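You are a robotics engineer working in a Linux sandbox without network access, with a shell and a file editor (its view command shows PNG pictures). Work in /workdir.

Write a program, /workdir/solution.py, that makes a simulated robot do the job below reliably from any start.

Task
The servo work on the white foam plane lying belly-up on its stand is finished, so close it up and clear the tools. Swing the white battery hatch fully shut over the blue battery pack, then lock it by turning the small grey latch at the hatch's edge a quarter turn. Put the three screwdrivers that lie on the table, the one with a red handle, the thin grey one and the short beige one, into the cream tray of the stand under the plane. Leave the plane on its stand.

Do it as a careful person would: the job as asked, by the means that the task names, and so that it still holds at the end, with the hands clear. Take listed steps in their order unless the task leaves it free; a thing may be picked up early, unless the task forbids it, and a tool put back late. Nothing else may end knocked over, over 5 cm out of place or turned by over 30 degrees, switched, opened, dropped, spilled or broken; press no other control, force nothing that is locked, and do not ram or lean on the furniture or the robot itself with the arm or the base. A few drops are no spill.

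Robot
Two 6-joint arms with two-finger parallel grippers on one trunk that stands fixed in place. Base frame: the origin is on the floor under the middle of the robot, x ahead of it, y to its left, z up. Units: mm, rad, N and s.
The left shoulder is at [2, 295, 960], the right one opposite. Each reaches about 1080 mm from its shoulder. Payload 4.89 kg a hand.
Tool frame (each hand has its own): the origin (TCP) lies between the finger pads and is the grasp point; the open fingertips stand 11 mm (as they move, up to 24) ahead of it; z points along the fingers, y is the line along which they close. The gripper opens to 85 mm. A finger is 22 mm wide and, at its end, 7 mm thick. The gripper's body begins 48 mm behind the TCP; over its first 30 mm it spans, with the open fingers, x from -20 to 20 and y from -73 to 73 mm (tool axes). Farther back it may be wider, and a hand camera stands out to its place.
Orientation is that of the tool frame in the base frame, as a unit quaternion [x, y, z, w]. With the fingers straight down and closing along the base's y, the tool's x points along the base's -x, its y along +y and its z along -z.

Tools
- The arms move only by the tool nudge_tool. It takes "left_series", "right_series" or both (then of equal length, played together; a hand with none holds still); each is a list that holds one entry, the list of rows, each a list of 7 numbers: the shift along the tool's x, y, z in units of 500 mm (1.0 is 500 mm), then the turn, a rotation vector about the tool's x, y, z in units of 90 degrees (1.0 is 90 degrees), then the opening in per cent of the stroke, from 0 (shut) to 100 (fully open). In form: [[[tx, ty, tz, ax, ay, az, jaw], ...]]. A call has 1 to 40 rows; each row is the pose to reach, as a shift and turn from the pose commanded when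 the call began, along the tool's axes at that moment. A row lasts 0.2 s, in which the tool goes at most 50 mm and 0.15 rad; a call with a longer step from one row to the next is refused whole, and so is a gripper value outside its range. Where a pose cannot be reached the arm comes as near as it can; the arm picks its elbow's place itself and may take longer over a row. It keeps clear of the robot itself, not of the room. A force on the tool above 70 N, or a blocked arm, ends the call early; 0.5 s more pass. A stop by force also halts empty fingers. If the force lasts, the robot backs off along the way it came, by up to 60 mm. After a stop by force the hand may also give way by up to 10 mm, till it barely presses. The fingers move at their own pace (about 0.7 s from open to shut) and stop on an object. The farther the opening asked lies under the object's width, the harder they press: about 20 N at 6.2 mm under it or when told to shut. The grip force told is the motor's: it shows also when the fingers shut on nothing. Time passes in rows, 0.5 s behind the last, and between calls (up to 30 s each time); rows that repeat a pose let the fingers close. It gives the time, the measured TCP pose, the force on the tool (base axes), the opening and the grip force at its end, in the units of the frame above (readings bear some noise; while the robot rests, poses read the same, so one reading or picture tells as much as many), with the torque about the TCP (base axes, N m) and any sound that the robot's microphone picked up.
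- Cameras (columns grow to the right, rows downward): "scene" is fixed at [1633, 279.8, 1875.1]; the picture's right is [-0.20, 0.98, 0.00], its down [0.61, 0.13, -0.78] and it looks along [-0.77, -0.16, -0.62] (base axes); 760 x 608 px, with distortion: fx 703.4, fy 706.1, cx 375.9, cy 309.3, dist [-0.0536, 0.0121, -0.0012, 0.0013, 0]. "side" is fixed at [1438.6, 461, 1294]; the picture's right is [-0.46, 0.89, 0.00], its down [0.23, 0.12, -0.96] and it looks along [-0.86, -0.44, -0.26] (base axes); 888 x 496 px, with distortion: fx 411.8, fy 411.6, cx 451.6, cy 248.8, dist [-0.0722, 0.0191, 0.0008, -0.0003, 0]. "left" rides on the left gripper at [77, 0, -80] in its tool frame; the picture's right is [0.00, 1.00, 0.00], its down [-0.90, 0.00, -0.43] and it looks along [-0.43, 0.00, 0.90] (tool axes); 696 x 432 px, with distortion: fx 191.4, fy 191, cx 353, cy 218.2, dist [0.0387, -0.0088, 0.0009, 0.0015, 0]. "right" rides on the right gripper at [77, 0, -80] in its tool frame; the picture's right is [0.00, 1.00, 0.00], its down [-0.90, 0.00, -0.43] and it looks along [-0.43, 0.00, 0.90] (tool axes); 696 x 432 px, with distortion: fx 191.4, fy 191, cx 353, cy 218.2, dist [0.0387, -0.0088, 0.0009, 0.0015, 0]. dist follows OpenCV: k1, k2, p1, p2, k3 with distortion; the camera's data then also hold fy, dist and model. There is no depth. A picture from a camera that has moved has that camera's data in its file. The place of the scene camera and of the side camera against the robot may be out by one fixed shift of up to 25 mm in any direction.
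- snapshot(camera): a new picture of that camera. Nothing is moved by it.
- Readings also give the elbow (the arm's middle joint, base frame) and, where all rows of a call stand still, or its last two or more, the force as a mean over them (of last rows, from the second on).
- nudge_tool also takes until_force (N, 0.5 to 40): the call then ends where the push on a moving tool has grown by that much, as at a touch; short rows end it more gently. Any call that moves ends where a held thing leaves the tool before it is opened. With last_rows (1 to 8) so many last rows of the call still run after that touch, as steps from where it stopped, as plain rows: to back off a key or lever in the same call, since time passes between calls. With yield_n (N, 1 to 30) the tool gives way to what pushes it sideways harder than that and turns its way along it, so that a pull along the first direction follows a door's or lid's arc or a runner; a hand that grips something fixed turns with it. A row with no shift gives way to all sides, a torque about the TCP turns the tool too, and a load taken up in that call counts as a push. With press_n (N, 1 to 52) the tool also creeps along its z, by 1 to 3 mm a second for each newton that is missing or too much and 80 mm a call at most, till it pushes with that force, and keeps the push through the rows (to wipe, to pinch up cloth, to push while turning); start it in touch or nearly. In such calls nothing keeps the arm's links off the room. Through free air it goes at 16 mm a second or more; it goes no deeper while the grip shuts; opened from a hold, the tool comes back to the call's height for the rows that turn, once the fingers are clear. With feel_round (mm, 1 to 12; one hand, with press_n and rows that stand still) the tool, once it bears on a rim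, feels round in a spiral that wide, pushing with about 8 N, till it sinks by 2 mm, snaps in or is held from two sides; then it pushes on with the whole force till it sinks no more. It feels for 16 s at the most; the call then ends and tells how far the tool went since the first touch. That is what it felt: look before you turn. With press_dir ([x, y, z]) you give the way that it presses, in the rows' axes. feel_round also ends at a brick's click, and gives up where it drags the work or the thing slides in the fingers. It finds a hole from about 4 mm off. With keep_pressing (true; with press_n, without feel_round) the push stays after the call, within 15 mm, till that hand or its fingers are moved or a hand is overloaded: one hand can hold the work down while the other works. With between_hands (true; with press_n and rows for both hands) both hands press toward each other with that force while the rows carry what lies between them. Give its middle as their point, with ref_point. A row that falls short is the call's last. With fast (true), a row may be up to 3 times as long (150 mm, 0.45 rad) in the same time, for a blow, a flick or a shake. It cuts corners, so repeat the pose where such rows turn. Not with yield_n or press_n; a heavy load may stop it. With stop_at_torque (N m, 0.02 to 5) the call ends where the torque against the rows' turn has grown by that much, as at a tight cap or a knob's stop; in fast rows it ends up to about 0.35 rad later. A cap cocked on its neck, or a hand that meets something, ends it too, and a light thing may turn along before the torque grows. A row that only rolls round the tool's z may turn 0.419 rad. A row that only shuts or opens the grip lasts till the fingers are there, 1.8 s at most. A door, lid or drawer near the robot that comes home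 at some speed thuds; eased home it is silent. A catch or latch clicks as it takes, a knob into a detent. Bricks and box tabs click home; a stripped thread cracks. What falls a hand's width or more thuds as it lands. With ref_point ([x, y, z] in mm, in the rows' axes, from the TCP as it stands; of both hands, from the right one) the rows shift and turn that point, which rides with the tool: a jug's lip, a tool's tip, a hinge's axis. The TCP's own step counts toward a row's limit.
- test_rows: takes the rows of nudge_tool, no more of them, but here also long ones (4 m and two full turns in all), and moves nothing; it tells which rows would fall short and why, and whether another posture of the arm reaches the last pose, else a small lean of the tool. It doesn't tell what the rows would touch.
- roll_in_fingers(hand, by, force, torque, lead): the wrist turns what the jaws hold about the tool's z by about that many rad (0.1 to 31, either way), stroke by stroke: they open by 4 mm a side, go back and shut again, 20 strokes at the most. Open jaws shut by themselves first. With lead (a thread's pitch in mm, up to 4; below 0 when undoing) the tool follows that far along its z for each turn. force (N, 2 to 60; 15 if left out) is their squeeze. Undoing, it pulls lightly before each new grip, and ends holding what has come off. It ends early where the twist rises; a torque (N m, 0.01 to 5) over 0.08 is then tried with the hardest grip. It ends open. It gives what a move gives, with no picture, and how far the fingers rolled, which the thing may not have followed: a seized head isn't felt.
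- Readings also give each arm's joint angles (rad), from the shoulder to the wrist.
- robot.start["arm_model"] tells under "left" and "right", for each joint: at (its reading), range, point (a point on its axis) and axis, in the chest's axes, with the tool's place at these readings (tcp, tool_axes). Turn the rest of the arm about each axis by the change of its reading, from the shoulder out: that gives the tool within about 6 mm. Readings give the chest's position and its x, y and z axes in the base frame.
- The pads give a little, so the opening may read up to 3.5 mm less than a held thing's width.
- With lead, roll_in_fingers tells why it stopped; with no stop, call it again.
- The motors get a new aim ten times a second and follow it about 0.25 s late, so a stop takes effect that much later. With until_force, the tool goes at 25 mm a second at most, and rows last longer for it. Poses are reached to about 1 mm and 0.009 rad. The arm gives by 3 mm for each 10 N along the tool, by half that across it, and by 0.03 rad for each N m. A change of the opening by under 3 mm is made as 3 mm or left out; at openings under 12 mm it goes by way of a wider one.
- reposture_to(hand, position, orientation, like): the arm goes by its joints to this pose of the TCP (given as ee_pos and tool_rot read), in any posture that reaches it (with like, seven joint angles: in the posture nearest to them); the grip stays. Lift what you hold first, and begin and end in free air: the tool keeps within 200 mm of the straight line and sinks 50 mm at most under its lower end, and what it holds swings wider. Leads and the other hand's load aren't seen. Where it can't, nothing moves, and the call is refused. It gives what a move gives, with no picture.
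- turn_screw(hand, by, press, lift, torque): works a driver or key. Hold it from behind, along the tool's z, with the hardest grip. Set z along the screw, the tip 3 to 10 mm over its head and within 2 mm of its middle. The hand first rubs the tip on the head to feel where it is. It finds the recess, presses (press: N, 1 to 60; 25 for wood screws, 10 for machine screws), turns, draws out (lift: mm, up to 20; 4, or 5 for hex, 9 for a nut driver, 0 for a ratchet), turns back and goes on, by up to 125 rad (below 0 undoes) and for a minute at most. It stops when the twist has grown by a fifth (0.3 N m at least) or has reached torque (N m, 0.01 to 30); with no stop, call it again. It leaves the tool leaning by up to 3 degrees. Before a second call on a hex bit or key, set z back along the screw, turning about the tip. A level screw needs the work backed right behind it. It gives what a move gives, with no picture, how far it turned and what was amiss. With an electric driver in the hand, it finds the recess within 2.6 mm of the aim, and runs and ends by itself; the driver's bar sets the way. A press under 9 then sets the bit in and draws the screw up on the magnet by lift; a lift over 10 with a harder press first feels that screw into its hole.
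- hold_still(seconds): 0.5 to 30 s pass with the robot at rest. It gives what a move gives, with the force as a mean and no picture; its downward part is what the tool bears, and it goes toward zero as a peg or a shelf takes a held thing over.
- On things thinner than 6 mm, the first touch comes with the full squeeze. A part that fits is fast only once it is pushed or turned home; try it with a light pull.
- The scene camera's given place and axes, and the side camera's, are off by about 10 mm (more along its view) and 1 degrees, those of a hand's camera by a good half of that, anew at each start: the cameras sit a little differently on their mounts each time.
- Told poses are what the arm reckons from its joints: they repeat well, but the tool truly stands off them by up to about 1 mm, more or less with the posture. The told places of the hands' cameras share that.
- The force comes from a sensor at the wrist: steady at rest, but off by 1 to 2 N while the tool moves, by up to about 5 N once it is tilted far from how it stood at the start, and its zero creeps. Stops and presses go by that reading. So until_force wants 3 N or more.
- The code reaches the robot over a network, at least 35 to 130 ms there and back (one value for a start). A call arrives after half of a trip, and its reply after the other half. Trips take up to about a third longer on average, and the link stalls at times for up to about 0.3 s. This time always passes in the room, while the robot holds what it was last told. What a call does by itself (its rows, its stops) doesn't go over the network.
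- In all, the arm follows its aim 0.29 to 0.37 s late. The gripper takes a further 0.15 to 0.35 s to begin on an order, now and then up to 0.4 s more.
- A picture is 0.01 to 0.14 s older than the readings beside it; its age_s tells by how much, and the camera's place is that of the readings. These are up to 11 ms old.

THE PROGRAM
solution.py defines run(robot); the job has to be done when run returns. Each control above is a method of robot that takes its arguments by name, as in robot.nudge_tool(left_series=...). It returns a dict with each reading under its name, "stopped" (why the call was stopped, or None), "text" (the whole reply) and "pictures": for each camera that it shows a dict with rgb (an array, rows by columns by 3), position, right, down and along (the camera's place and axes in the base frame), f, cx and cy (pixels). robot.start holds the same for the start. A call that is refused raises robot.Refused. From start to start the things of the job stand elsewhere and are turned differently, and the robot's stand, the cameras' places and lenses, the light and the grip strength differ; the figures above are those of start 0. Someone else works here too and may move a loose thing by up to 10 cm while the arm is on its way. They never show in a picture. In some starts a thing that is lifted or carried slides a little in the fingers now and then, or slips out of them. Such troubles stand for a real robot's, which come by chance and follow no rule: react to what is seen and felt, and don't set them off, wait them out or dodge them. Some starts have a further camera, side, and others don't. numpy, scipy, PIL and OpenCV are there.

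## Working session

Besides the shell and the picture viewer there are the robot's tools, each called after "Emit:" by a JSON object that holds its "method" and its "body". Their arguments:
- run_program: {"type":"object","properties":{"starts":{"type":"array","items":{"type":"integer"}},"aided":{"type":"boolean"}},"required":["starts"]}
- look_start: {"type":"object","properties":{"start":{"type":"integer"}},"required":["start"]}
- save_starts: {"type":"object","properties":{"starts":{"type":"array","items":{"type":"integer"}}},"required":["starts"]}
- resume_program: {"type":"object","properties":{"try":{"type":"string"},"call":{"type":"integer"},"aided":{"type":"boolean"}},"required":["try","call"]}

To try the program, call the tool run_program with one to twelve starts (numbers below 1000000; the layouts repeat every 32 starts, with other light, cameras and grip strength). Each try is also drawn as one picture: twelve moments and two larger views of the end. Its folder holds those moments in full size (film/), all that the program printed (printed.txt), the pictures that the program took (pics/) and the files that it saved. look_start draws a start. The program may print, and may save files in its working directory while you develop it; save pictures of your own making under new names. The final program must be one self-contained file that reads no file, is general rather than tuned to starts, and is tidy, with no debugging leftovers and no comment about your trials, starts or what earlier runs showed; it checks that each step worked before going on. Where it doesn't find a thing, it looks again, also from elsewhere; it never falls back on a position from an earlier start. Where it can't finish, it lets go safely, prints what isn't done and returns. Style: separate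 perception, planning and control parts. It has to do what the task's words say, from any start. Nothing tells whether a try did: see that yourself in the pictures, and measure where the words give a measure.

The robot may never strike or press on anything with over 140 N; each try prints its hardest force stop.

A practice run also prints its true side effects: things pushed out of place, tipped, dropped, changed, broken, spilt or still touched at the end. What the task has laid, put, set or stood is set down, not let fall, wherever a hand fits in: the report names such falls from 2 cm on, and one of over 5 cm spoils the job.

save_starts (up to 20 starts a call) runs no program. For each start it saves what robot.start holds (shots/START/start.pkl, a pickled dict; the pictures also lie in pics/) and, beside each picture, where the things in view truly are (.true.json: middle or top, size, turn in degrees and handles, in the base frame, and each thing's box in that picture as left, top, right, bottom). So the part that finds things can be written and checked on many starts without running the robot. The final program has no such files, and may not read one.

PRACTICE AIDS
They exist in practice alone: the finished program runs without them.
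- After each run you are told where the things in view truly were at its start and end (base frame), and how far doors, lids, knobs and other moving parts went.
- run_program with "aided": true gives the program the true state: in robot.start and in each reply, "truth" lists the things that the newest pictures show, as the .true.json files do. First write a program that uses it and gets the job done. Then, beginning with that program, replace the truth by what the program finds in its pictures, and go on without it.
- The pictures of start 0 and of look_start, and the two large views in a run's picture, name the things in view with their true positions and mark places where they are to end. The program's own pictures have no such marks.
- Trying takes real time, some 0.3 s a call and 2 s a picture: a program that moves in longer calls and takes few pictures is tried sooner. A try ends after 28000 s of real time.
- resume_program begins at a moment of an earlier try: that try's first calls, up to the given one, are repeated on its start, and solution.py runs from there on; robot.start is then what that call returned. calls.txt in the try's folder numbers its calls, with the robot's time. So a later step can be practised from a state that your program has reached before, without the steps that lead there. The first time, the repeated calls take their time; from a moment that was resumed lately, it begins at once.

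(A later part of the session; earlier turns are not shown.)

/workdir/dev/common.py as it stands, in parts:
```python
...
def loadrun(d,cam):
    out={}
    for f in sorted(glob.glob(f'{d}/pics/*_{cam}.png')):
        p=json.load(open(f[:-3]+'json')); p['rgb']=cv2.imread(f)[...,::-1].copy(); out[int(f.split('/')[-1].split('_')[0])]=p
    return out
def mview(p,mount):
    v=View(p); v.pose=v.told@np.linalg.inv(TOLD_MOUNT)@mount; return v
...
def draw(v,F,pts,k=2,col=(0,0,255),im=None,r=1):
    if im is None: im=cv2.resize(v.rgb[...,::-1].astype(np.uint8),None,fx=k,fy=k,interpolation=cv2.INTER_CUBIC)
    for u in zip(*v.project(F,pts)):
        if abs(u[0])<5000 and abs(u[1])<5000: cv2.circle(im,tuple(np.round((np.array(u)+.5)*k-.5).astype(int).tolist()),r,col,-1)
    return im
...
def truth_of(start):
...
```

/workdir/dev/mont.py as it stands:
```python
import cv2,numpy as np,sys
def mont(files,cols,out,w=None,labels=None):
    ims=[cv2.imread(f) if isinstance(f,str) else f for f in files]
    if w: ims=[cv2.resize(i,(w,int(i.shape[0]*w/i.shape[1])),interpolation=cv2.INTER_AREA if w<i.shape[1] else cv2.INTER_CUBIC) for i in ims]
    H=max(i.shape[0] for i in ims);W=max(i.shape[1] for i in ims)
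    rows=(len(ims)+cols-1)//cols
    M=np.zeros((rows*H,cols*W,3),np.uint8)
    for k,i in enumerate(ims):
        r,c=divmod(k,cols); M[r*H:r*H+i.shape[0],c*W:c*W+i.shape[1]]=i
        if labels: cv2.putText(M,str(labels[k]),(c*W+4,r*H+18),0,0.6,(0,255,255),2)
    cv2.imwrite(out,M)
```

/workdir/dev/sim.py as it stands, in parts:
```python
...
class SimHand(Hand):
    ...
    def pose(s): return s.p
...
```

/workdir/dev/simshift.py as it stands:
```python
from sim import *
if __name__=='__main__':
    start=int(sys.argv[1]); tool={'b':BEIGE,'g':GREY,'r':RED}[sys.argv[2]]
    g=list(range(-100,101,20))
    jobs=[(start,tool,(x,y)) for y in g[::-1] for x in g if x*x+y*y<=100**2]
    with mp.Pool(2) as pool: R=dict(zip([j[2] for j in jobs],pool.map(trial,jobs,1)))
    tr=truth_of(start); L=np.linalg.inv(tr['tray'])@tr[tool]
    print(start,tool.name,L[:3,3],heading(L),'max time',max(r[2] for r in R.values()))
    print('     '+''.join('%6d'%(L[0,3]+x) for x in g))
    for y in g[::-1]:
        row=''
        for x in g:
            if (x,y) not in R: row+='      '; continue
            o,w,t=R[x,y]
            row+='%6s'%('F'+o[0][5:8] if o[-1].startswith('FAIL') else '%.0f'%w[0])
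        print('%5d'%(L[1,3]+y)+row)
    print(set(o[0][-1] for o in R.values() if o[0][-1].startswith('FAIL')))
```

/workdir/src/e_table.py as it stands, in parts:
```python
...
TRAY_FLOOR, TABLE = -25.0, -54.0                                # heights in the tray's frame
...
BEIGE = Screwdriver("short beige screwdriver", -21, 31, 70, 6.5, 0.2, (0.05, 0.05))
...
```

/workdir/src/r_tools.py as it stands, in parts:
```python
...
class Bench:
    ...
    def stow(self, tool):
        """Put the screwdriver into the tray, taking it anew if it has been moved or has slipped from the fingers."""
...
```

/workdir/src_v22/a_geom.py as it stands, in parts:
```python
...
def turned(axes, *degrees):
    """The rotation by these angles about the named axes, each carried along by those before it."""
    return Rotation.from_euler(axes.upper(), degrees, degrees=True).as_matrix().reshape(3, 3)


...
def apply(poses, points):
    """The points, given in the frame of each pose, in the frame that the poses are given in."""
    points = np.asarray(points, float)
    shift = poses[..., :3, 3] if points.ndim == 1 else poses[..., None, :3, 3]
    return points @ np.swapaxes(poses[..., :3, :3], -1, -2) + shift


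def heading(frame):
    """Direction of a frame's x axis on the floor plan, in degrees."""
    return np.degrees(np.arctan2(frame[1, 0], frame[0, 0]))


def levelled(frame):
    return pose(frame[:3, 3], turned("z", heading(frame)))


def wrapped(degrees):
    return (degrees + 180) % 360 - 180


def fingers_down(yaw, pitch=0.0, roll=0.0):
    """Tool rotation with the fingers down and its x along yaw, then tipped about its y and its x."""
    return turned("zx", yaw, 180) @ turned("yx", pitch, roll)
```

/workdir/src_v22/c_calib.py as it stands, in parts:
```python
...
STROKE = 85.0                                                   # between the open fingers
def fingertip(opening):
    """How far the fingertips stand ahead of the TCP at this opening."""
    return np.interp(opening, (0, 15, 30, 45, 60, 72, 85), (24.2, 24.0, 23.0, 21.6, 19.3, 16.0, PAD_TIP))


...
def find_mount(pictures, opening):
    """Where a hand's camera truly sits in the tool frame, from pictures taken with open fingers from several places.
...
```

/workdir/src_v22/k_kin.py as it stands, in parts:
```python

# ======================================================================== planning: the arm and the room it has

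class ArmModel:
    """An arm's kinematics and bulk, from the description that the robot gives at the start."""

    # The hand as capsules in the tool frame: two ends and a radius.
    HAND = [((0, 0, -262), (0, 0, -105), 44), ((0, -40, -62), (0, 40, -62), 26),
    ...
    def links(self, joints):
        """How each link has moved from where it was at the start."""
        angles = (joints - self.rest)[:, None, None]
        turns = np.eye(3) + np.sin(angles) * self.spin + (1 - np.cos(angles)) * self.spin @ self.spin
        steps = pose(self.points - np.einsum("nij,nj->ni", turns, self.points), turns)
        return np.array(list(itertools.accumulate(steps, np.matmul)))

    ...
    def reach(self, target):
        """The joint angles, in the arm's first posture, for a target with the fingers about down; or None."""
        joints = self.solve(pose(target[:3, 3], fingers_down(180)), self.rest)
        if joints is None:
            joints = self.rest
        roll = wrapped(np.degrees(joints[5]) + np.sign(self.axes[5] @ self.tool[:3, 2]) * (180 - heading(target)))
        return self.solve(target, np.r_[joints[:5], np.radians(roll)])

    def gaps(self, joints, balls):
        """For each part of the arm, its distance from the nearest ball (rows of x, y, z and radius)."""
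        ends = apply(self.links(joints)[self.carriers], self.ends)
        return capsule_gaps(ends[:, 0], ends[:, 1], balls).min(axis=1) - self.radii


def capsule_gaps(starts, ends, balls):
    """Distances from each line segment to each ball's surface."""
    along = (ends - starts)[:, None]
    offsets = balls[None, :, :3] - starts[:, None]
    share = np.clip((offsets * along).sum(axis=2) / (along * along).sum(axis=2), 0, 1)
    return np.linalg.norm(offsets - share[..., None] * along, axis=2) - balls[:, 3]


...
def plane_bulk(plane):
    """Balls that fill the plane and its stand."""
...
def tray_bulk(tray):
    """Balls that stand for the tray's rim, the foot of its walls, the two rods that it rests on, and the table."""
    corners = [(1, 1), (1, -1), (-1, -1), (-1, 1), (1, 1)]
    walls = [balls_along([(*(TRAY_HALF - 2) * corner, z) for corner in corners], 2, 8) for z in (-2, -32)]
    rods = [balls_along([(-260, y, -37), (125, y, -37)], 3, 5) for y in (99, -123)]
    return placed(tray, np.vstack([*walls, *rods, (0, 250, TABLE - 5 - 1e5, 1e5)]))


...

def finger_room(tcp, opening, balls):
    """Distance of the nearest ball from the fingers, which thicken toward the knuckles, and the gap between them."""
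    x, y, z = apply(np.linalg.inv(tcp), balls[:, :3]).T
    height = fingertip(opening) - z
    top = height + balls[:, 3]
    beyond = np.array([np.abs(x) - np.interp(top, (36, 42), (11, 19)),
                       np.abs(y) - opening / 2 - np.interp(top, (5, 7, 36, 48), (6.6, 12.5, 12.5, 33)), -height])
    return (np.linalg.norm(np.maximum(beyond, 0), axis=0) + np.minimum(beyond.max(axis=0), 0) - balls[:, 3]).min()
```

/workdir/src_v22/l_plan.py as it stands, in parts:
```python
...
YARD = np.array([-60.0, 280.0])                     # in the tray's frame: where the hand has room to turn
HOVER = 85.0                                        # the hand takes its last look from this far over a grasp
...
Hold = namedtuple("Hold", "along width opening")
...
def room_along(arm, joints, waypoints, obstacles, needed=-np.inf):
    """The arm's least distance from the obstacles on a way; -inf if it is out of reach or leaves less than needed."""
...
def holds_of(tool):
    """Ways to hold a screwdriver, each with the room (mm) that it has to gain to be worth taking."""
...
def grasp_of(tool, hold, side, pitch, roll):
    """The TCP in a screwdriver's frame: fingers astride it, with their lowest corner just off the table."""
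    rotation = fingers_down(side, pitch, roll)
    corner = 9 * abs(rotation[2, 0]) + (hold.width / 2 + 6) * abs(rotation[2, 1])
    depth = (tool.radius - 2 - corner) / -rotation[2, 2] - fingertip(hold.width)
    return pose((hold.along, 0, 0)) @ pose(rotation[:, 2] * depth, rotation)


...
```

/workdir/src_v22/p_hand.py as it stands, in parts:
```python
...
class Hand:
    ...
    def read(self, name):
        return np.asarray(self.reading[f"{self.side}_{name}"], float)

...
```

View /workdir/runs/024_start12/film/08_179s.png

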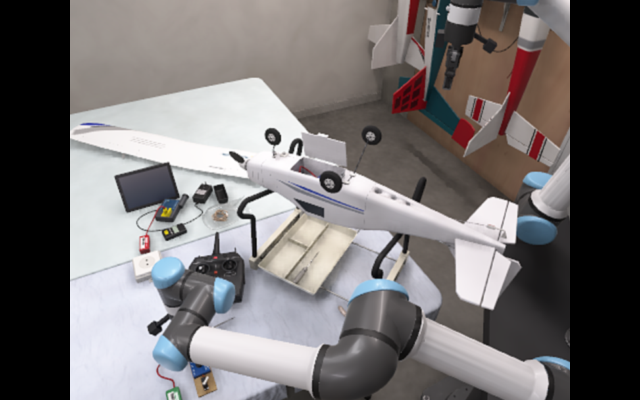

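```bash
cd /workdir/dev; cat > dead.py <<'E'
from common import *
def scan(start,x,y,yaw):
    st=pickle.load(open(f'/workdir/shots/{start}/start.pkl','rb')); tr=truth_of(start); T=tr['tray']
    arm=ArmModel(st,'left'); obs=np.vstack([plane_bulk(tr['plane']),tray_bulk(T)])
    tool=BEIGE; lying=T@pose((x,y,TABLE+tool.radius-0.5),turned('z',yaw))
    hub=pose(apply(T,(*YARD,HOVER)),fingers_down(180)); res=[]
    for hold,cost in holds_of(tool).items():
        for side,pitch,roll in itertools.product((0,180),range(-60,61,10),(0,-6,6,-12,12,-18,18)):
            g=grasp_of(tool,hold,side,pitch,roll); t=lying@g
            fr=finger_room(t,hold.opening,obs)
            if fr<0.5: continue
            q=arm.reach(t)
            if q is None: continue
            g0=arm.gaps(q,obs)
            if g0.min()<2: continue
            up=room_along(arm,q,[t,t,pose((0,0,HOVER))@t],obs)
            back=room_along(arm,q,[t,t,t@pose((0,0,-HOVER))],obs)
            res.append((round(min(4*fr,max(up,back)),1),tuple(hold),side,pitch,roll,round(fr,1),round(g0.min(),1),int(g0.argmin()),round(up,1),round(back,1)))
    res.sort(reverse=True)
    print(start,x,y,len(res)); 
    for r in res[:5]: print('   ',*r)
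for a in [(12,-194,131,152),(12,-205,138,147),(12,-185,118,147),(12,-165,118,147),(12,-145,105,147),(12,-125,98,147),(3,-194,131,152),(3,-165,118,147)]: scan(*a)
E
time python3 dead.py
```

```text
12 -194 131 0
12 -205 138 0
12 -185 118 0
12 -165 118 0
12 -145 105 0
12 -125 98 2
    -12.9 (48, 3.5, 16) 180 30 0 1.3 3.5 5 -19.4 -12.9
    -12.9 (48, 3.5, 16) 0 -30 0 1.3 3.5 5 -19.4 -12.9
3 -194 131 0
3 -165 118 0
real	0m3.488s
user	0m3.572s
sys	0m0.104s
```

```bash
cd /workdir; ls runs/024_start12/pics | grep png | tr '\n' ' '; cat > dev/dead2.py <<'E'
from common import *
d='/workdir/runs/024_start12'
pics=loadrun(d,'left'); ks=sorted(pics)[1:]
m,_=find_mount([pics[k] for k in ks[:4]],STROKE)
tr=truth_of(12); T=tr['tray']; obs=np.vstack([plane_bulk(tr['plane']),tray_bulk(T)[:-1]])
print(np.linalg.inv(T)@levelled(tr['plane']))
L=apply(np.linalg.inv(T),obs[:,:3]); sel=(L[:,0]<-130)&(L[:,2]<120)&(L[:,1]>-50)
ims=[]
for k in ks[5:9]:
    v=mview(pics[k],m); im=draw(v,np.eye(4),obs[sel,:3],k=2)
    cv2.putText(im,str(k),(10,30),0,1,(0,255,0),2); ims.append(im)
cv2.imwrite('/workdir/out/dead.png',np.vstack([np.hstack(ims[:2]),np.hstack(ims[2:])])[::1,::1])
print(L[sel].round()[::2].tolist())
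E
python3 dev/dead2.py
```

```text
000_left.png 000_right.png 000_scene.png 000_side.png 004_left.png 006_left.png 009_left.png 011_left.png 014_left.png 027_left.png 029_left.png 032_left.png 034_left.png 040_left.png 054_scene.png 060_left.png 062_left.png 064_left.png 067_left.png 070_left.png 087_left.png 090_left.png 102_scene.png 106_left.png 108_left.png 110_left.png 113_left.png 115_left.png 133_left.png 135_left.png 137_left.png 140_left.png 142_left.png 147_left.png 149_left.png 151_left.png 153_left.png [[  1.    -0.03   0.   -86.31]
 [  0.03   1.     0.   -35.58]
 [  0.     0.     1.   312.  ]
 [  0.     0.     0.     1.  ]]
[[-267.0, 122.0, 7.0], [-267.0, 119.0, 30.0], [-267.0, 116.0, 52.0], [-267.0, 113.0, 75.0], [-267.0, 110.0, 97.0], [-267.0, 107.0, 120.0], [-268.0, -35.0, -13.0], [-268.0, -12.0, -13.0], [-268.0, 12.0, -13.0], [-268.0, 35.0, -13.0], [-268.0, 58.0, -13.0], [-267.0, 81.0, -13.0], [-267.0, 105.0, -13.0], [-267.0, 128.0, -13.0], [-255.0, 99.0, -37.0], [-245.0, 99.0, -37.0], [-235.0, 99.0, -37.0], [-225.0, 99.0, -37.0], [-216.0, 99.0, -37.0], [-206.0, 99.0, -37.0], [-196.0, 99.0, -37.0], [-186.0, 99.0, -37.0], [-176.0, 99.0, -37.0], [-166.0, 99.0, -37.0], [-156.0, 99.0, -37.0], [-146.0, 99.0, -37.0], [-137.0, 99.0, -37.0]]
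```

View /workdir/out/dead.png

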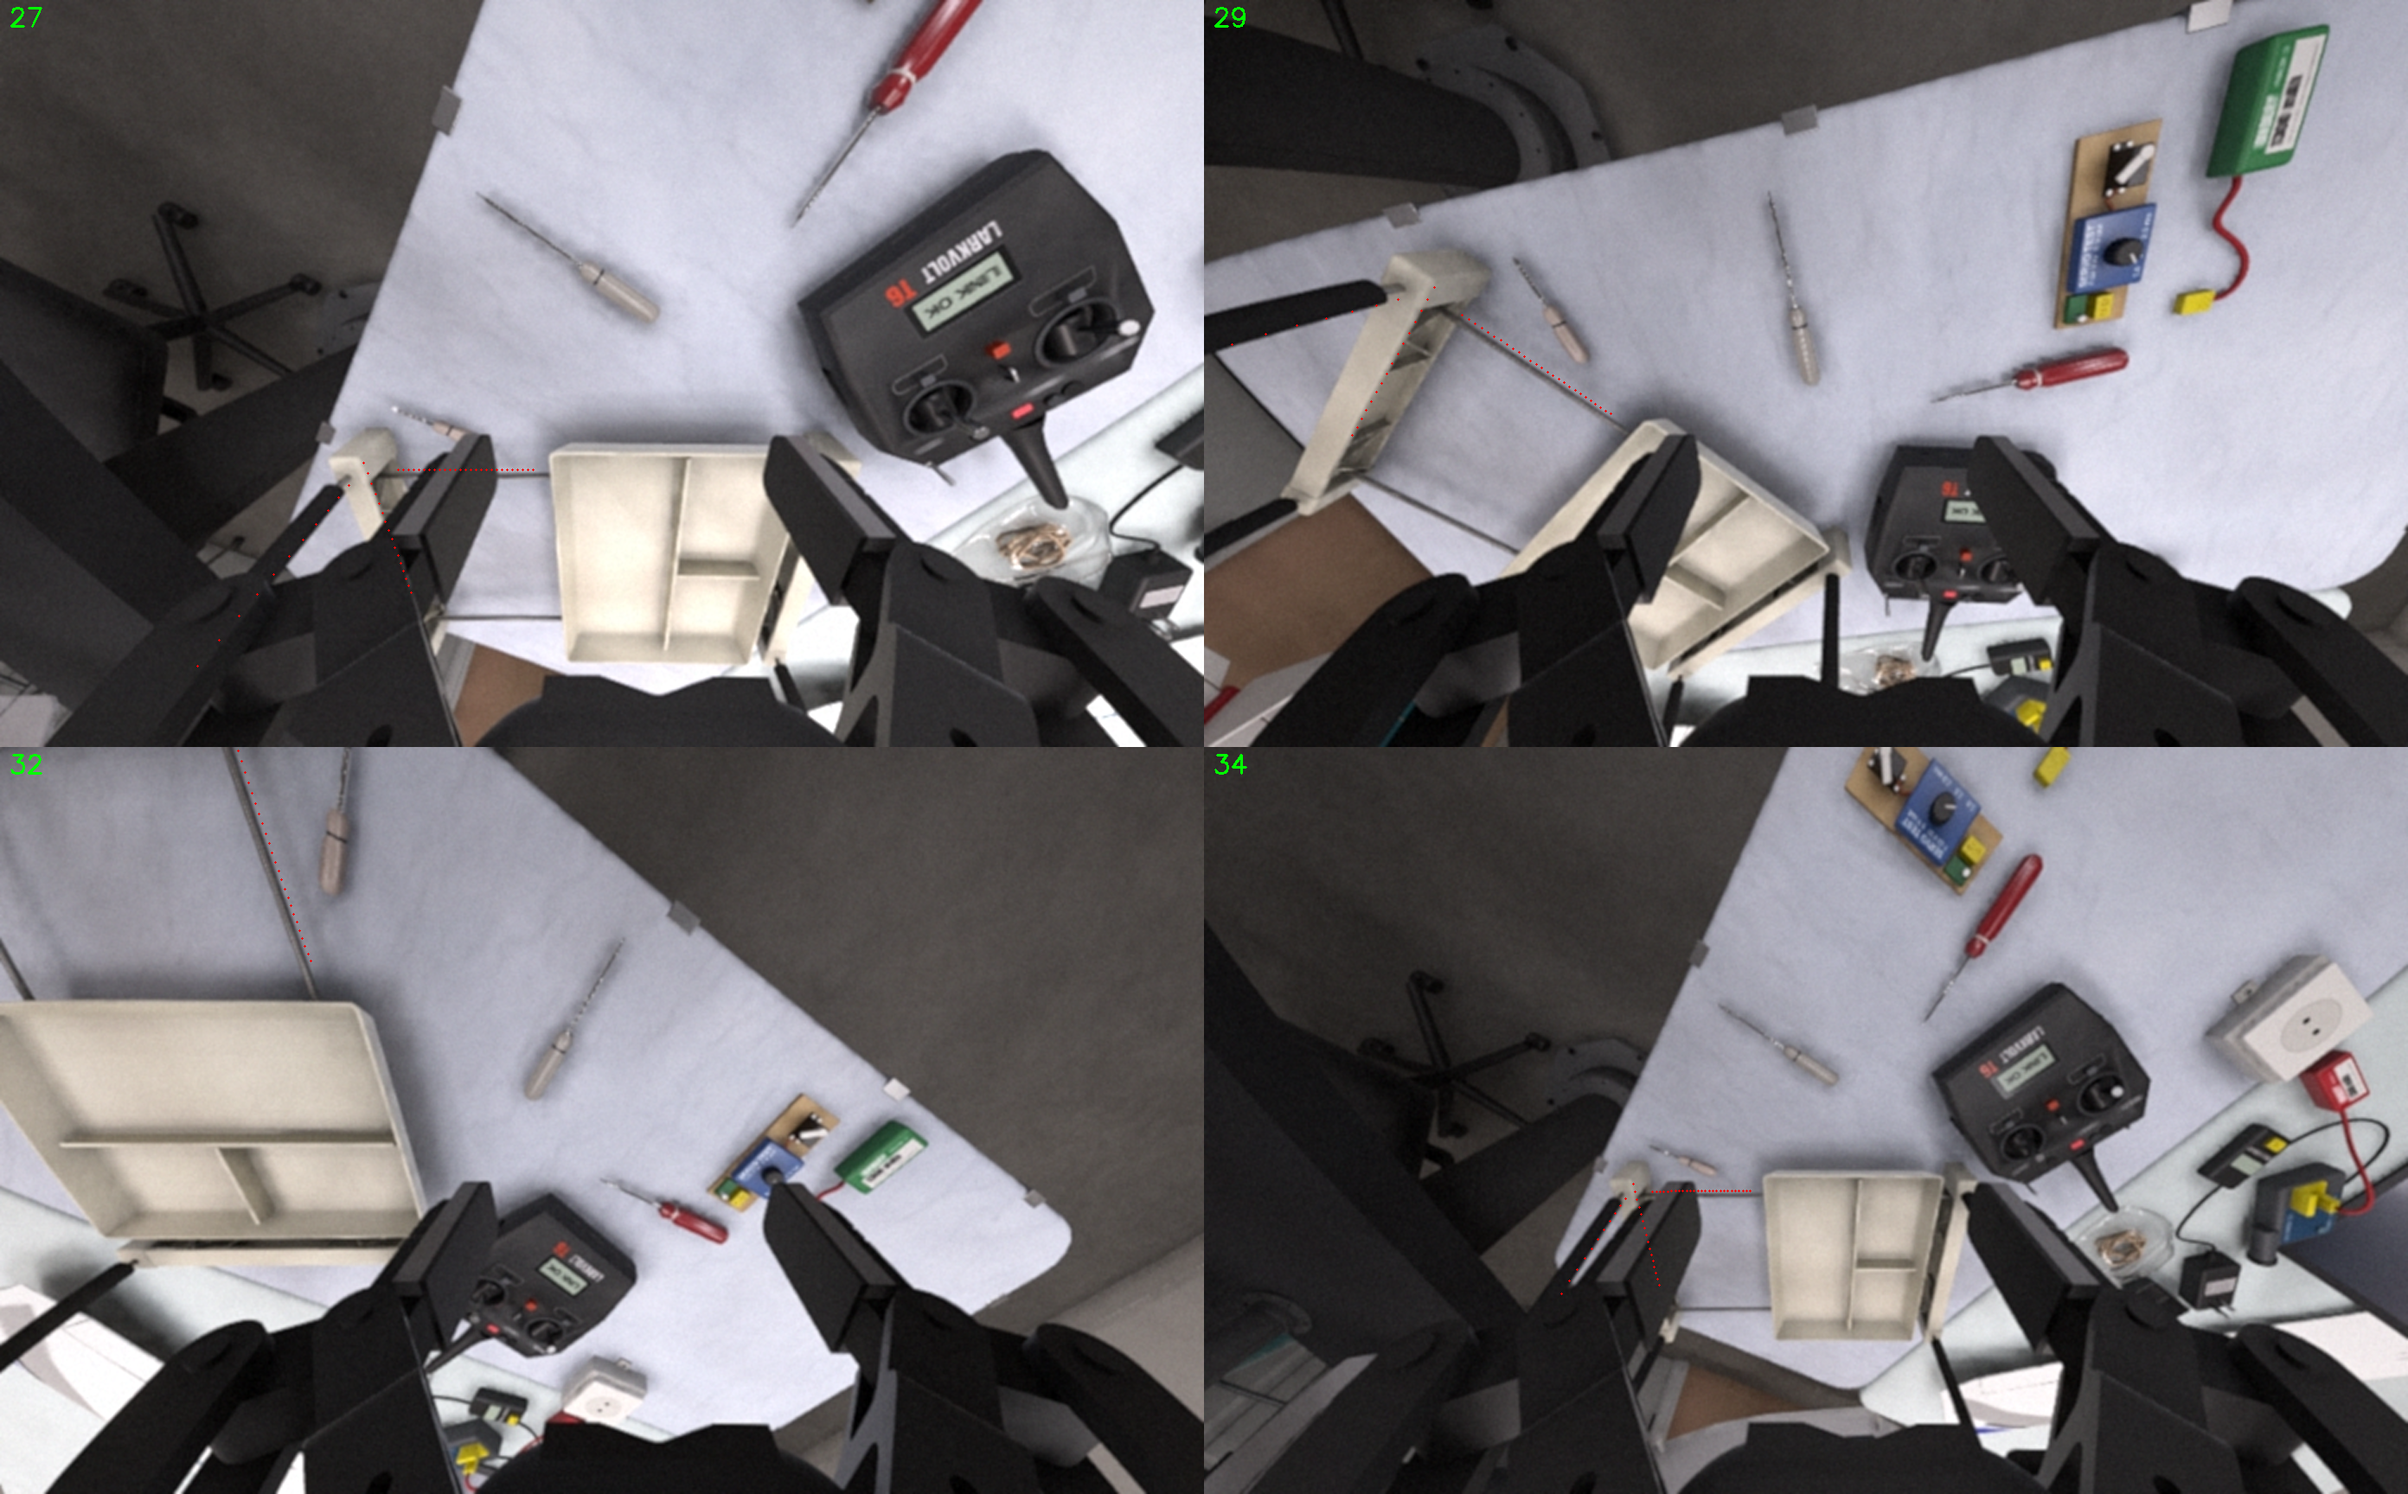

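```bash
cd /workdir/dev; cat > dead3.py <<'E'
from common import *
def scan(start,x,y,yaw):
    st=pickle.load(open(f'/workdir/shots/{start}/start.pkl','rb')); tr=truth_of(start); T=tr['tray']
    arm=ArmModel(st,'left'); obs=np.vstack([plane_bulk(tr['plane']),tray_bulk(T)])
    tool=BEIGE; lying=T@pose((x,y,TABLE+tool.radius-0.5),turned('z',yaw))
    hold=Hold(0,13,22); print(start,x,y,'base',lying[:3,3],heading(lying))
    for side in (0,180):
      for roll in (-12,0,12):
        for pitch in range(-60,61,15):
            g=grasp_of(tool,hold,side,pitch,roll); t=lying@g
            fr=finger_room(t,hold.opening,obs); q=arm.reach(t)
            if q is None: print(side,roll,pitch,'fr %.1f'%fr,'unreach'); continue
            g0=arm.gaps(q,obs); ends=apply(arm.links(q)[arm.carriers],arm.ends); G=capsule_gaps(ends[:,0],ends[:,1],obs)
            i=g0.argmin()
            print(side,roll,pitch,'fr %.1f'%fr,g0.round(),apply(np.linalg.inv(T),obs[G[i].argmin(),:3]).round())
scan(12,-194,131,152)
E
python3 dead3.py
```

```text
12 -194 131 base [577.3   95.83 766.  ] 140.4
0 -12 -60 fr -38.8 [  3.  81.  18.  17.  -0.  -1. -30. -21.   1.] [-267.  128.  -13.]
0 -12 -45 fr -28.3 [ 49. 138.  86.  85.  70. -18. -34.  12. -15.] [-267.  122.    7.]
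0 -12 -30 fr -31.8 [ 87. 174.  91.  90.  17. -34. -20.  10.  -7.] [-267.  115.   63.]
0 -12 -15 fr -30.8 [103. 187.  87.  51. -35. -52.  -0. -10.  28.] [-267.  116.  182.]
0 -12 0 fr -3.9 [ 99. 179.  31. -15. -24. -11.  14. -12.  65.] [-267.   79.  237.]
0 -12 15 fr -31.4 [ 81. 155.   9. -40. -46. -16.  28.  -9.  43.] [-267.   79.  237.]
0 -12 30 fr -44.9 [ 47. 118.  13. -12. -38. -47.  25.  14.  14.] [-97.  -9. 186.]
0 -12 45 fr -42.0 [ -2.  59.   9. -43. -53. -40.   2.  48. -14.] [-97.  -9. 186.]
0 -12 60 fr -29.3 [-47. -21. -17. -57. -64. -24. -22.  35.  -7.] [-78.  -8. 185.]
0 0 -60 fr -27.8 [ 25. 111.  24.  23.   7.   9. -26. -22.  20.] [-267.  128.  -13.]
0 0 -45 fr -20.2 [ 53. 153.  94.  93.  80.   1. -33.  12.  12.] [-267.  120.   18.]
0 0 -30 fr -13.2 [ 84. 184. 128.  99.  17.  -8. -22.  27.  19.] [-267.  119.   30.]
0 0 -15 fr -31.1 [ 97. 192. 117.  38. -35. -36.  -1.  15.  43.] [-267.  146.  215.]
0 0 0 fr 3.1 [ 92. 181.  70. -30. -51.  16.  20.  12.  62.] [-267.  146.  215.]
0 0 15 fr -28.7 [ 72. 156.  53. -15. -34.  35.  35.  14.  38.] [-267.  122.  247.]
0 0 30 fr -23.7 [ 38. 116.  51.  27.   8.   3.  16.  30.  12.] [-75.  -7. 216.]
0 0 45 fr -44.4 [-13.  55.  40.  -4. -11. -21.  -5.  58.  -6.] [ -2.  -6. 179.]
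0 0 60 fr -35.9 [-52.  -7.  18. -29. -29. -20. -25.  33.   4.] [-462.  133.  256.]
0 12 -60 fr -13.6 [ 45. 143.  33.  31.  17.  26. -12. -21.  44.] [      0.     250. -100059.]
0 12 -45 fr -14.2 [ 59. 171. 104. 103.  92.  25. -13.  12.  38.] [-267.  120.   18.]
0 12 -30 fr -3.6 [ 81. 193. 162. 103.  48.  19. -12.  43.  46.] [-267.  119.   30.]
0 12 -15 fr -1.7 [ 90. 195. 148.  36.  12.  20.   3.  41.  64.] [-267.  117.   41.]
0 12 0 fr 0.6 [ 83. 182. 111. -17. -17.  38.  24.  36.  56.] [-267.  146.  215.]
0 12 15 fr -1.8 [ 64. 155.  96.  10.  -8.  44.  31.  37.  34.] [-267.  143.  240.]
0 12 30 fr -3.6 [ 29. 112.  89.  70.  57.  23.  11.  49.  13.] [-104.  148.   -2.]
0 12 45 fr -23.5 [-18.  53.  74.  41.  35.   1. -10.  54.   5.] [-544.  150.  261.]
0 12 60 fr -47.8 [-37.  13.  52.  18.  18. -11. -25.  34. -11.] [-471.  148.  257.]
180 -12 -60 fr -47.8 [-37.  13.  52.  18.  18. -11. -25. -22.  31.] [-471.  148.  257.]
180 -12 -45 fr -23.5 [-18.  53.  74.  41.  35.   1. -10. -10.  53.] [-544.  150.  261.]
180 -12 -30 fr -3.6 [ 30. 112.  89.  70.  58.  23.  11.   5.  72.] [-104.   93.   -2.]
180 -12 -15 fr -1.8 [ 64. 155.  96.   9.  -8.  44.  31.  14.  50.] [-267.  143.  240.]
180 -12 0 fr 0.6 [ 84. 182. 111. -17. -17.  38.  24.  35.  38.] [-267.  146.  215.]
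180 -12 15 fr -1.7 [ 90. 195. 148.  36.  12.  20.   3.  61.  38.] [-267.  117.   41.]
180 -12 30 fr -3.6 [ 81. 193. 162. 103.  48.  19. -12.  46.  43.] [-267.  119.   30.]
180 -12 45 fr -14.2 [ 59. 171. 104. 103.  92.  25. -13.  40.  43.] [-267.  120.   18.]
180 -12 60 fr -13.6 [ 45. 143.  32.  31.  17.  26. -12.  38.  13.] [-267.  128.  -13.]
180 0 -60 fr -35.9 unreach
180 0 -45 fr -44.4 [-13.  56.  40.  -4. -11. -21.  -5.  -2.  58.] [ -2.  -6. 179.]
180 0 -30 fr -23.7 [ 38. 116.  51.  27.   8.   3.  16.  -5.  56.] [-104.   70.   -2.]
180 0 -15 fr -28.7 [ 73. 156.  53. -15. -34.  35.  35.  12.  29.] [-267.  122.  247.]
180 0 0 fr 3.1 [ 92. 181.  70. -30. -51.  16.  20.  37.  13.] [-267.  146.  215.]
180 0 15 fr -31.1 [ 97. 192. 117.  38. -35. -36.  -1.  42.  13.] [-267.  146.  215.]
180 0 30 fr -13.2 [ 84. 184. 128.  99.  17.  -8. -22.  19.  24.] [-267.  119.   30.]
180 0 45 fr -20.2 [ 53. 153.  94.  93.  80.   1. -33.  13.  27.] [-267.  120.   18.]
180 0 60 fr -27.8 [ 25. 111.  24.  23.   7.   9. -26.  14.  13.] [-267.  128.  -13.]
180 12 -60 fr -29.3 unreach
180 12 -45 fr -42.0 [ -2.  59.   9. -43. -53. -40.   2. -14.  64.] [-97.  -9. 186.]
180 12 -30 fr -44.9 [ 47. 118.  13. -12. -38. -47.  25. -13.  45.] [-97.  -9. 186.]
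180 12 -15 fr -31.4 [ 81. 156.   9. -40. -46. -16.  28.  13.  13.] [-267.   79.  237.]
180 12 0 fr -3.9 [ 99. 179.  31. -15. -24. -11.  14.  42. -13.] [-267.   79.  237.]
180 12 15 fr -30.8 [103. 187.  87.  51. -35. -52.  -0.  28. -10.] [-267.  116.  182.]
180 12 30 fr -31.8 [ 87. 174.  92.  90.  17. -34. -20.  -4.   9.] [-267.  115.   63.]
180 12 45 fr -28.3 [ 49. 138.  86.  85.  70. -18. -34. -14.  17.] [-267.  122.    7.]
180 12 60 fr -38.8 [  3.  81.  18.  17.  -0.  -1. -30. -11.  13.] [-267.  128.  -13.]
```

```bash
cd /workdir; cp -r src src_v23; cd dev; python3 sim.py > /tmp/sim_before.txt 2>&1; tail -5 /tmp/sim_before.txt; grep -n PLAN *.py ../src/*.py | head
```

```text
27  |  |  13.9 5 2.3
28  |  |  13.9 5 2.5
29  |  |  13.9 5 2.4
30  |  |  14.6 0 3.6
31  |  |  13.9 5 1.9
common.py:39:LOG=[];COL=[];PLAN=[]
note.py:2:LOG=[];COL=[];PLAN=[]
sim.py:48:                b.stow(t); out.append(' '.join('%g'%round(x) for x in common.PLAN))
```

```bash
cd /workdir/dev; python3 - <<'E'
s=open('sim.py').read()
s=s.replace("""b.stow(t); out.append(' '.join('%g'%round(x) for x in common.PLAN))""","""b.stow(t); k=state['t']; e=Rotation.from_matrix(k.grasp[:3,:3]).as_euler('ZYX',degrees=True); z=(k.place@k.grasp)[:3,2]@T[:3,:3]
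                out.append('%g/%g s%.0f p%.0f r%.0f t%.0f'%(k.hold.along,k.hold.opening,abs(e[0]),e[1],wrapped(e[2]-180),np.degrees(z[0])))""")
open('sim.py','w').write(s)
E
python3 sim.py > /tmp/sim_before.txt 2>&1; cat /tmp/sim_before.txt
```

```text
0 0/29 s0 p-10 r0 t-0 | 0/32.6 s180 p5 r0 t0 | 0/36 s180 p5 r0 t0 13.9 5 3.4
1 0/29 s0 p-10 r0 t-0 | 0/32.6 s180 p5 r0 t0 | 0/36 s180 p5 r0 t0 13.8 5 3.1
2 0/29 s180 p10 r0 t0 | 0/32.6 s180 p5 r0 t0 | 0/36 s180 p5 r0 t0 13.9 5 3.2
3 9/29 s0 p-15 r0 t-0 | 0/32.6 s180 p0 r0 t4 | 0/36 s180 p5 r0 t0 13.7 0 5.0
4 0/29 s0 p-10 r0 t-0 | 0/32.6 s180 p5 r0 t0 | 0/36 s180 p5 r0 t0 13.9 5 4.8
5 0/29 s180 p10 r0 t0 | 0/32.6 s180 p5 r0 t0 | 0/36 s180 p5 r0 t0 13.9 5 4.4
6 0/29 s0 p-10 r0 t-0 | 0/32.6 s180 p5 r0 t0 | 0/36 s180 p5 r0 t0 13.9 5 4.1
7 9/29 s0 p-15 r0 t-0 | 0/32.6 s180 p0 r0 t4 | 0/36 s180 p5 r0 t0 13.9 5 5.8
8 9/29 s0 p-15 r0 t-0 | 0/32.6 s180 p0 r0 t4 | 0/36 s180 p5 r0 t0 13.9 5 4.6
9 0/29 s180 p10 r0 t0 | 0/32.6 s180 p5 r0 t0 | 0/36 s180 p5 r0 t0 13.8 5 3.3
10 9/29 s0 p-15 r0 t-0 | 0/32.6 s180 p0 r0 t4 | 0/36 s180 p5 r0 t0 13.9 5 3.9
11 0/29 s180 p10 r0 t0 | 0/32.6 s180 p5 r0 t0 | 0/36 s180 p5 r0 t0 13.9 5 3.3
12 0/29 s0 p-10 r0 t-0 | 0/32.6 s180 p5 r0 t0 | -9/36 s180 p0 r0 t-4 13.9 7 4.6
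13 0/29 s0 p-10 r0 t-0 | 0/32.6 s180 p5 r0 t0 | -9/36 s0 p5 r0 t-0 7.5 5 5.5
14 9/29 s0 p-15 r0 t-0 | 0/32.6 s180 p0 r0 t4 | 0/36 s180 p5 r0 t-4 14.7 8 2.6
15 0/29 s0 p-10 r0 t-0 | 0/32.6 s180 p5 r0 t0 | 0/36 s180 p5 r0 t0 13.9 5 1.9
16 0/29 s180 p10 r0 t0 | 0/32.6 s180 p5 r0 t0 | 0/36 s180 p5 r0 t0 13.9 5 3.6
17 0/29 s0 p-10 r0 t-0 | 0/32.6 s180 p5 r0 t0 | 0/36 s180 p5 r0 t0 13.8 5 3.2
18 0/29 s180 p10 r0 t0 | 0/32.6 s180 p5 r0 t0 | 0/36 s180 p5 r0 t0 13.9 5 3.5
19 0/29 s180 p10 r0 t0 | 0/32.6 s180 p5 r0 t0 | 0/36 s180 p5 r0 t0 13.9 5 3.4
20 0/29 s0 p-10 r0 t-0 | 0/32.6 s180 p5 r0 t0 | 0/36 s180 p5 r0 t0 13.9 5 2.0
21 0/29 s180 p10 r0 t0 | 0/32.6 s180 p5 r0 t0 | 0/36 s180 p5 r0 t0 13.9 5 2.5
22 9/29 s0 p-15 r0 t-0 | 0/32.6 s180 p0 r0 t4 | 0/36 s180 p5 r0 t-4 14.7 8 3.4
23 0/29 s180 p10 r0 t0 | 0/32.6 s180 p5 r0 t0 | 0/36 s180 p5 r0 t0 13.9 5 2.8
24 0/29 s0 p-10 r0 t-0 | 0/32.6 s180 p5 r0 t0 | 0/36 s180 p5 r0 t0 13.9 5 3.4
25 0/29 s0 p-10 r0 t-0 | 0/32.6 s180 p5 r0 t0 | 0/36 s180 p5 r0 t0 13.9 5 3.2
26 0/29 s0 p-10 r0 t-0 | 0/32.6 s180 p5 r0 t0 | -9/36 s0 p0 r0 t-0 7.7 5 3.4
27 0/29 s180 p10 r0 t0 | 0/32.6 s180 p5 r0 t0 | 0/36 s180 p5 r0 t0 13.9 5 2.9
28 0/29 s0 p-10 r0 t-0 | 0/32.6 s180 p5 r0 t0 | 0/36 s180 p5 r0 t0 13.9 5 2.9
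29 0/29 s180 p10 r0 t0 | 0/32.6 s180 p5 r0 t0 | 0/36 s180 p5 r0 t0 13.9 5 2.7
30 9/29 s0 p-15 r0 t-0 | 0/32.6 s180 p0 r0 t4 | 0/36 s180 p5 r0 t-4 14.6 0 4.4
31 0/29 s180 p10 r0 t0 | 0/32.6 s180 p5 r0 t0 | 0/36 s180 p5 r0 t0 13.9 5 3.2
```

```bash
cd /workdir; python3 - <<'E'
s=open('src/k_kin.py').read()
old=s[s.index('def finger_room'):]
new='''def finger_room(tcp, opening, balls):
    """Distance of the nearest ball from the fingers, which thicken toward the knuckles, and the gap between them."""
    balls = balls[balls[:, 3] < FLAT]                               # the fingers are meant to reach the table
    x, y, z = apply(np.linalg.inv(tcp), balls[:, :3]).T
    height = fingertip(opening) - z
    top = height + balls[:, 3]
    beyond = np.array([np.abs(x) - np.interp(top, (36, 42), (11, 19)),
                       np.abs(y) - opening / 2 - np.interp(top, (5, 7, 36, 48), (6.6, 12.5, 12.5, 33)),
                       np.abs(height - 50) - 50])
    return (np.linalg.norm(np.maximum(beyond, 0), axis=0) + np.minimum(beyond.max(axis=0), 0) - balls[:, 3]).min()
'''
s=s.replace(old,new).replace("(0, 250, TABLE - 5 - 1e5, 1e5)","(0, 250, TABLE - 5 - FLAT, FLAT)")
s=s.replace("planning: the arm and the room it has\n\n","planning: the arm and the room it has\n\nFLAT = 1e5                                                          # a ball of this radius stands for a flat face\n\n\n")
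open('src/k_kin.py','w').write(s)
E
cd dev; python3 sim.py > /tmp/sim_after.txt 2>&1; diff <(cut -d' ' -f1-20 /tmp/sim_before.txt) <(cut -d' ' -f1-20 /tmp/sim_after.txt); python3 simshift.py 12 b; python3 simshift.py 3 b
```

```text
4c4
< 3 9/29 s0 p-15 r0 t-0 | 0/32.6 s180 p0 r0 t4 | 0/36 s180 p5 r0 t0 13.7 0
---
> 3 0/29 s180 p0 r-6 t2 | 0/32.6 s180 p0 r0 t4 | 0/36 s180 p5 r0 t0 13.7 0
8,9c8,9
< 7 9/29 s0 p-15 r0 t-0 | 0/32.6 s180 p0 r0 t4 | 0/36 s180 p5 r0 t0 13.9 5
< 8 9/29 s0 p-15 r0 t-0 | 0/32.6 s180 p0 r0 t4 | 0/36 s180 p5 r0 t0 13.9 5
---
> 7 0/29 s180 p0 r-6 t2 | 0/32.6 s180 p0 r0 t4 | 0/36 s180 p5 r0 t0 13.8 5
> 8 0/29 s180 p0 r-6 t2 | 0/32.6 s180 p0 r0 t4 | 0/36 s180 p5 r0 t0 13.8 5
11c11
< 10 9/29 s0 p-15 r0 t-0 | 0/32.6 s180 p0 r0 t4 | 0/36 s180 p5 r0 t0 13.9 5
---
> 10 0/29 s180 p0 r-6 t2 | 0/32.6 s180 p0 r0 t4 | 0/36 s180 p5 r0 t0 13.8 5
15c15
< 14 9/29 s0 p-15 r0 t-0 | 0/32.6 s180 p0 r0 t4 | 0/36 s180 p5 r0 t-4 14.7 8
---
> 14 0/29 s180 p0 r-6 t2 | 0/32.6 s180 p0 r0 t4 | 0/36 s180 p5 r0 t-4 14.7 8
23c23
< 22 9/29 s0 p-15 r0 t-0 | 0/32.6 s180 p0 r0 t4 | 0/36 s180 p5 r0 t-4 14.7 8
---
> 22 0/29 s180 p0 r-6 t2 | 0/32.6 s180 p0 r0 t4 | 0/36 s180 p5 r0 t-4 14.7 8
31c31
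< 30 9/29 s0 p-15 r0 t-0 | 0/32.6 s180 p0 r0 t4 | 0/36 s180 p5 r0 t-4 14.6 0
---
> 30 0/29 s180 p0 r-6 t2 | 0/32.6 s180 p0 r0 t4 | 0/36 s180 p5 r0 t-4 14.6 0
12 short beige screwdriver [-125.82  198.58  -48.  ] 146.6 max time 3.9
       -225  -205  -185  -165  -145  -125  -105   -85   -65   -45   -25
  298                                  20                              
  278                17    17    17    17    17  Fthe  Fthe            
  258          17    17    17    17    17    17    17     8  Fthe      
  238          17    17    17    17    17    17    17    17    24      
  218          16    16    16    15    17    17    17    17    17      
  198    16    16    16    16    18    14     8     8     8    12    12
  178           9    16    16    16    18    16    25    17    17      
  158           6    13    14     6    12    20    19    19    20      
  138          11    -0     7     8    16    24    23    26  Fthe      
  118              Fthe     2    13    17    20    16  Fthe            
   98                                  17                              
{'FAIL the arm has no room to take it'}
3 short beige screwdriver [-125.55  199.25  -48.  ] 146.6 max time 12.0
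       -225  -205  -185  -165  -145  -125  -105   -85   -65   -45   -25
  299                                  15                              
  279                17    17    17    17     8  Fthe  Fthe            
  259          17    17    17    17    17    17    17    18  Fthe      
  239          17    17    17    17    17    17    17    17    18      
  219          17    16    15     9    21    17    17    17     8      
  199     8     8    16     3    10    16    13    14    12    12     8
  179           9     3     3    10    16    16    20    20    17      
  159           5     3     3     7    12    16    18    18    16      
  139           7     0     7     8    16    18    18    14  Fthe      
  119              Fthe     2    15    17    17    11  Fthe            
   99                                  14                              
{'FAIL the arm has no room to take it'}
```

```bash
cd /workdir; cat dev/res616.py; sed -n 20,45p runs/024_start12/calls.txt | cut -c1-150
```

```text
_ARM={'left': {'at': [0.38746, -0.17174, 0.0, 1.25751, 1.08629, 1.5708, 0.38694], 'range': [[-2.96706, 2.96706], [-1.65806, 1.95477], [0.0, 0.0], [0.03491, 2.86234], [-1.15192, 4.76475], [-2.96706, 2.96706], [-3.05433, 3.05433]], 'point': [[60.0, 420.0, 0.0], [7.9, 292.2, 0.0], [7.9, 292.2, 0.0], [-9.9, 441.0, 418.7], [311.2, 309.9, 601.5], [263.2, 192.4, 601.5], [355.9, 154.6, 501.5]], 'axis': [[0.0, 0.0, -1.0], [0.3778, 0.9259, 0.0], [0.0, 0.0, 0.0], [0.3778, 0.9259, 0.0], [-0.3778, -0.9259, 0.0], [0.9259, -0.3778, 0.0005], [-0.0004, 0.0001, 1.0]], 'slides': [False, False, False, False, False, False, False], 'tcp': [355.9, 154.5, 359.5], 'tool_axes': [[-1.0, 0.0004, -0.0004], [0.0004, 1.0, -0.0001], [0.0004, -0.0001, -1.0]]}, 'right': {'at': [0.52412, -0.00873, 0.0, 1.11317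, 1.10479, 1.5708, 0.52447], 'range': [[-2.96706, 2.96706], [-1.65806, 1.95477], [0.0, 0.0], [0.03491, 2.86234], [-1.15192, 4.76475], [-2.96706, 2.96706], [-3.05433, 3.05433]], 'point': [[60.0, -420.0, 0.0], [-9.1, -300.5, 0.0], [-9.1, -300.5, 0.0], [53.3, -415.8, 425.0], [356.5, -240.5, 601.2], [292.9, -130.6, 601.2], [379.5, -80.5, 501.2]], 'axis': [[0.0, 0.0, 1.0], [-0.5005, 0.8658, 0.0], [0.0, 0.0, 0.0], [-0.5005, 0.8658, 0.0], [0.5005, -0.8658, 0.0], [-0.8658, -0.5005, -0.0003], [0.0003, 0.0002, -1.0]], 'slides': [False, False, False, False, False, False, False], 'tcp': [379.5, -80.5, 359.2], 'tool_axes': [[-1.0, 0.0003, -0.0003], [0.0003, 1.0, 0.0002], [0.0003, 0.0002, -1.0]]}}
def run(robot):
    print('arm_model' in robot.start); robot.start.setdefault('arm_model',_ARM)
    _y=unit([43,248,6]); _x=unit([0.984,-0.1735,-0.047]); _z=unit(np.cross(_x,_y)); _x=np.cross(_y,_z)
    plane=pose((-35.4,35.4,0))@pose([649.3,-89,1126],np.c_[_x,_y,_z])
    undone=[]; clear_tools(Hand(robot,'left'),plane,undone); print(undone)
20 48.9 s nudge_tool
21 49.0 s snapshot
22 51.1 s nudge_tool
23 51.2 s snapshot
24 53.4 s nudge_tool
25 53.5 s snapshot
26 56.9 s nudge_tool
27 57.0 s snapshot
28 63.3 s nudge_tool
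29 64.4 s nudge_tool
30 75.2 s nudge_tool
31 75.3 s snapshot
32 78.0 s nudge_tool
33 79.5 s nudge_tool
34 80.6 s nudge_tool
35 85.6 s nudge_tool
36 86.7 s nudge_tool
37 89.0 s nudge_tool
38 96.8 s nudge_tool
39 99.7 s nudge_tool
40 102.0 s nudge_tool
41 102.0 s snapshot
42 103.8 s nudge_tool
43 104.9 s nudge_tool
44 106.8 s nudge_tool
45 108.8 s nudge_tool
```

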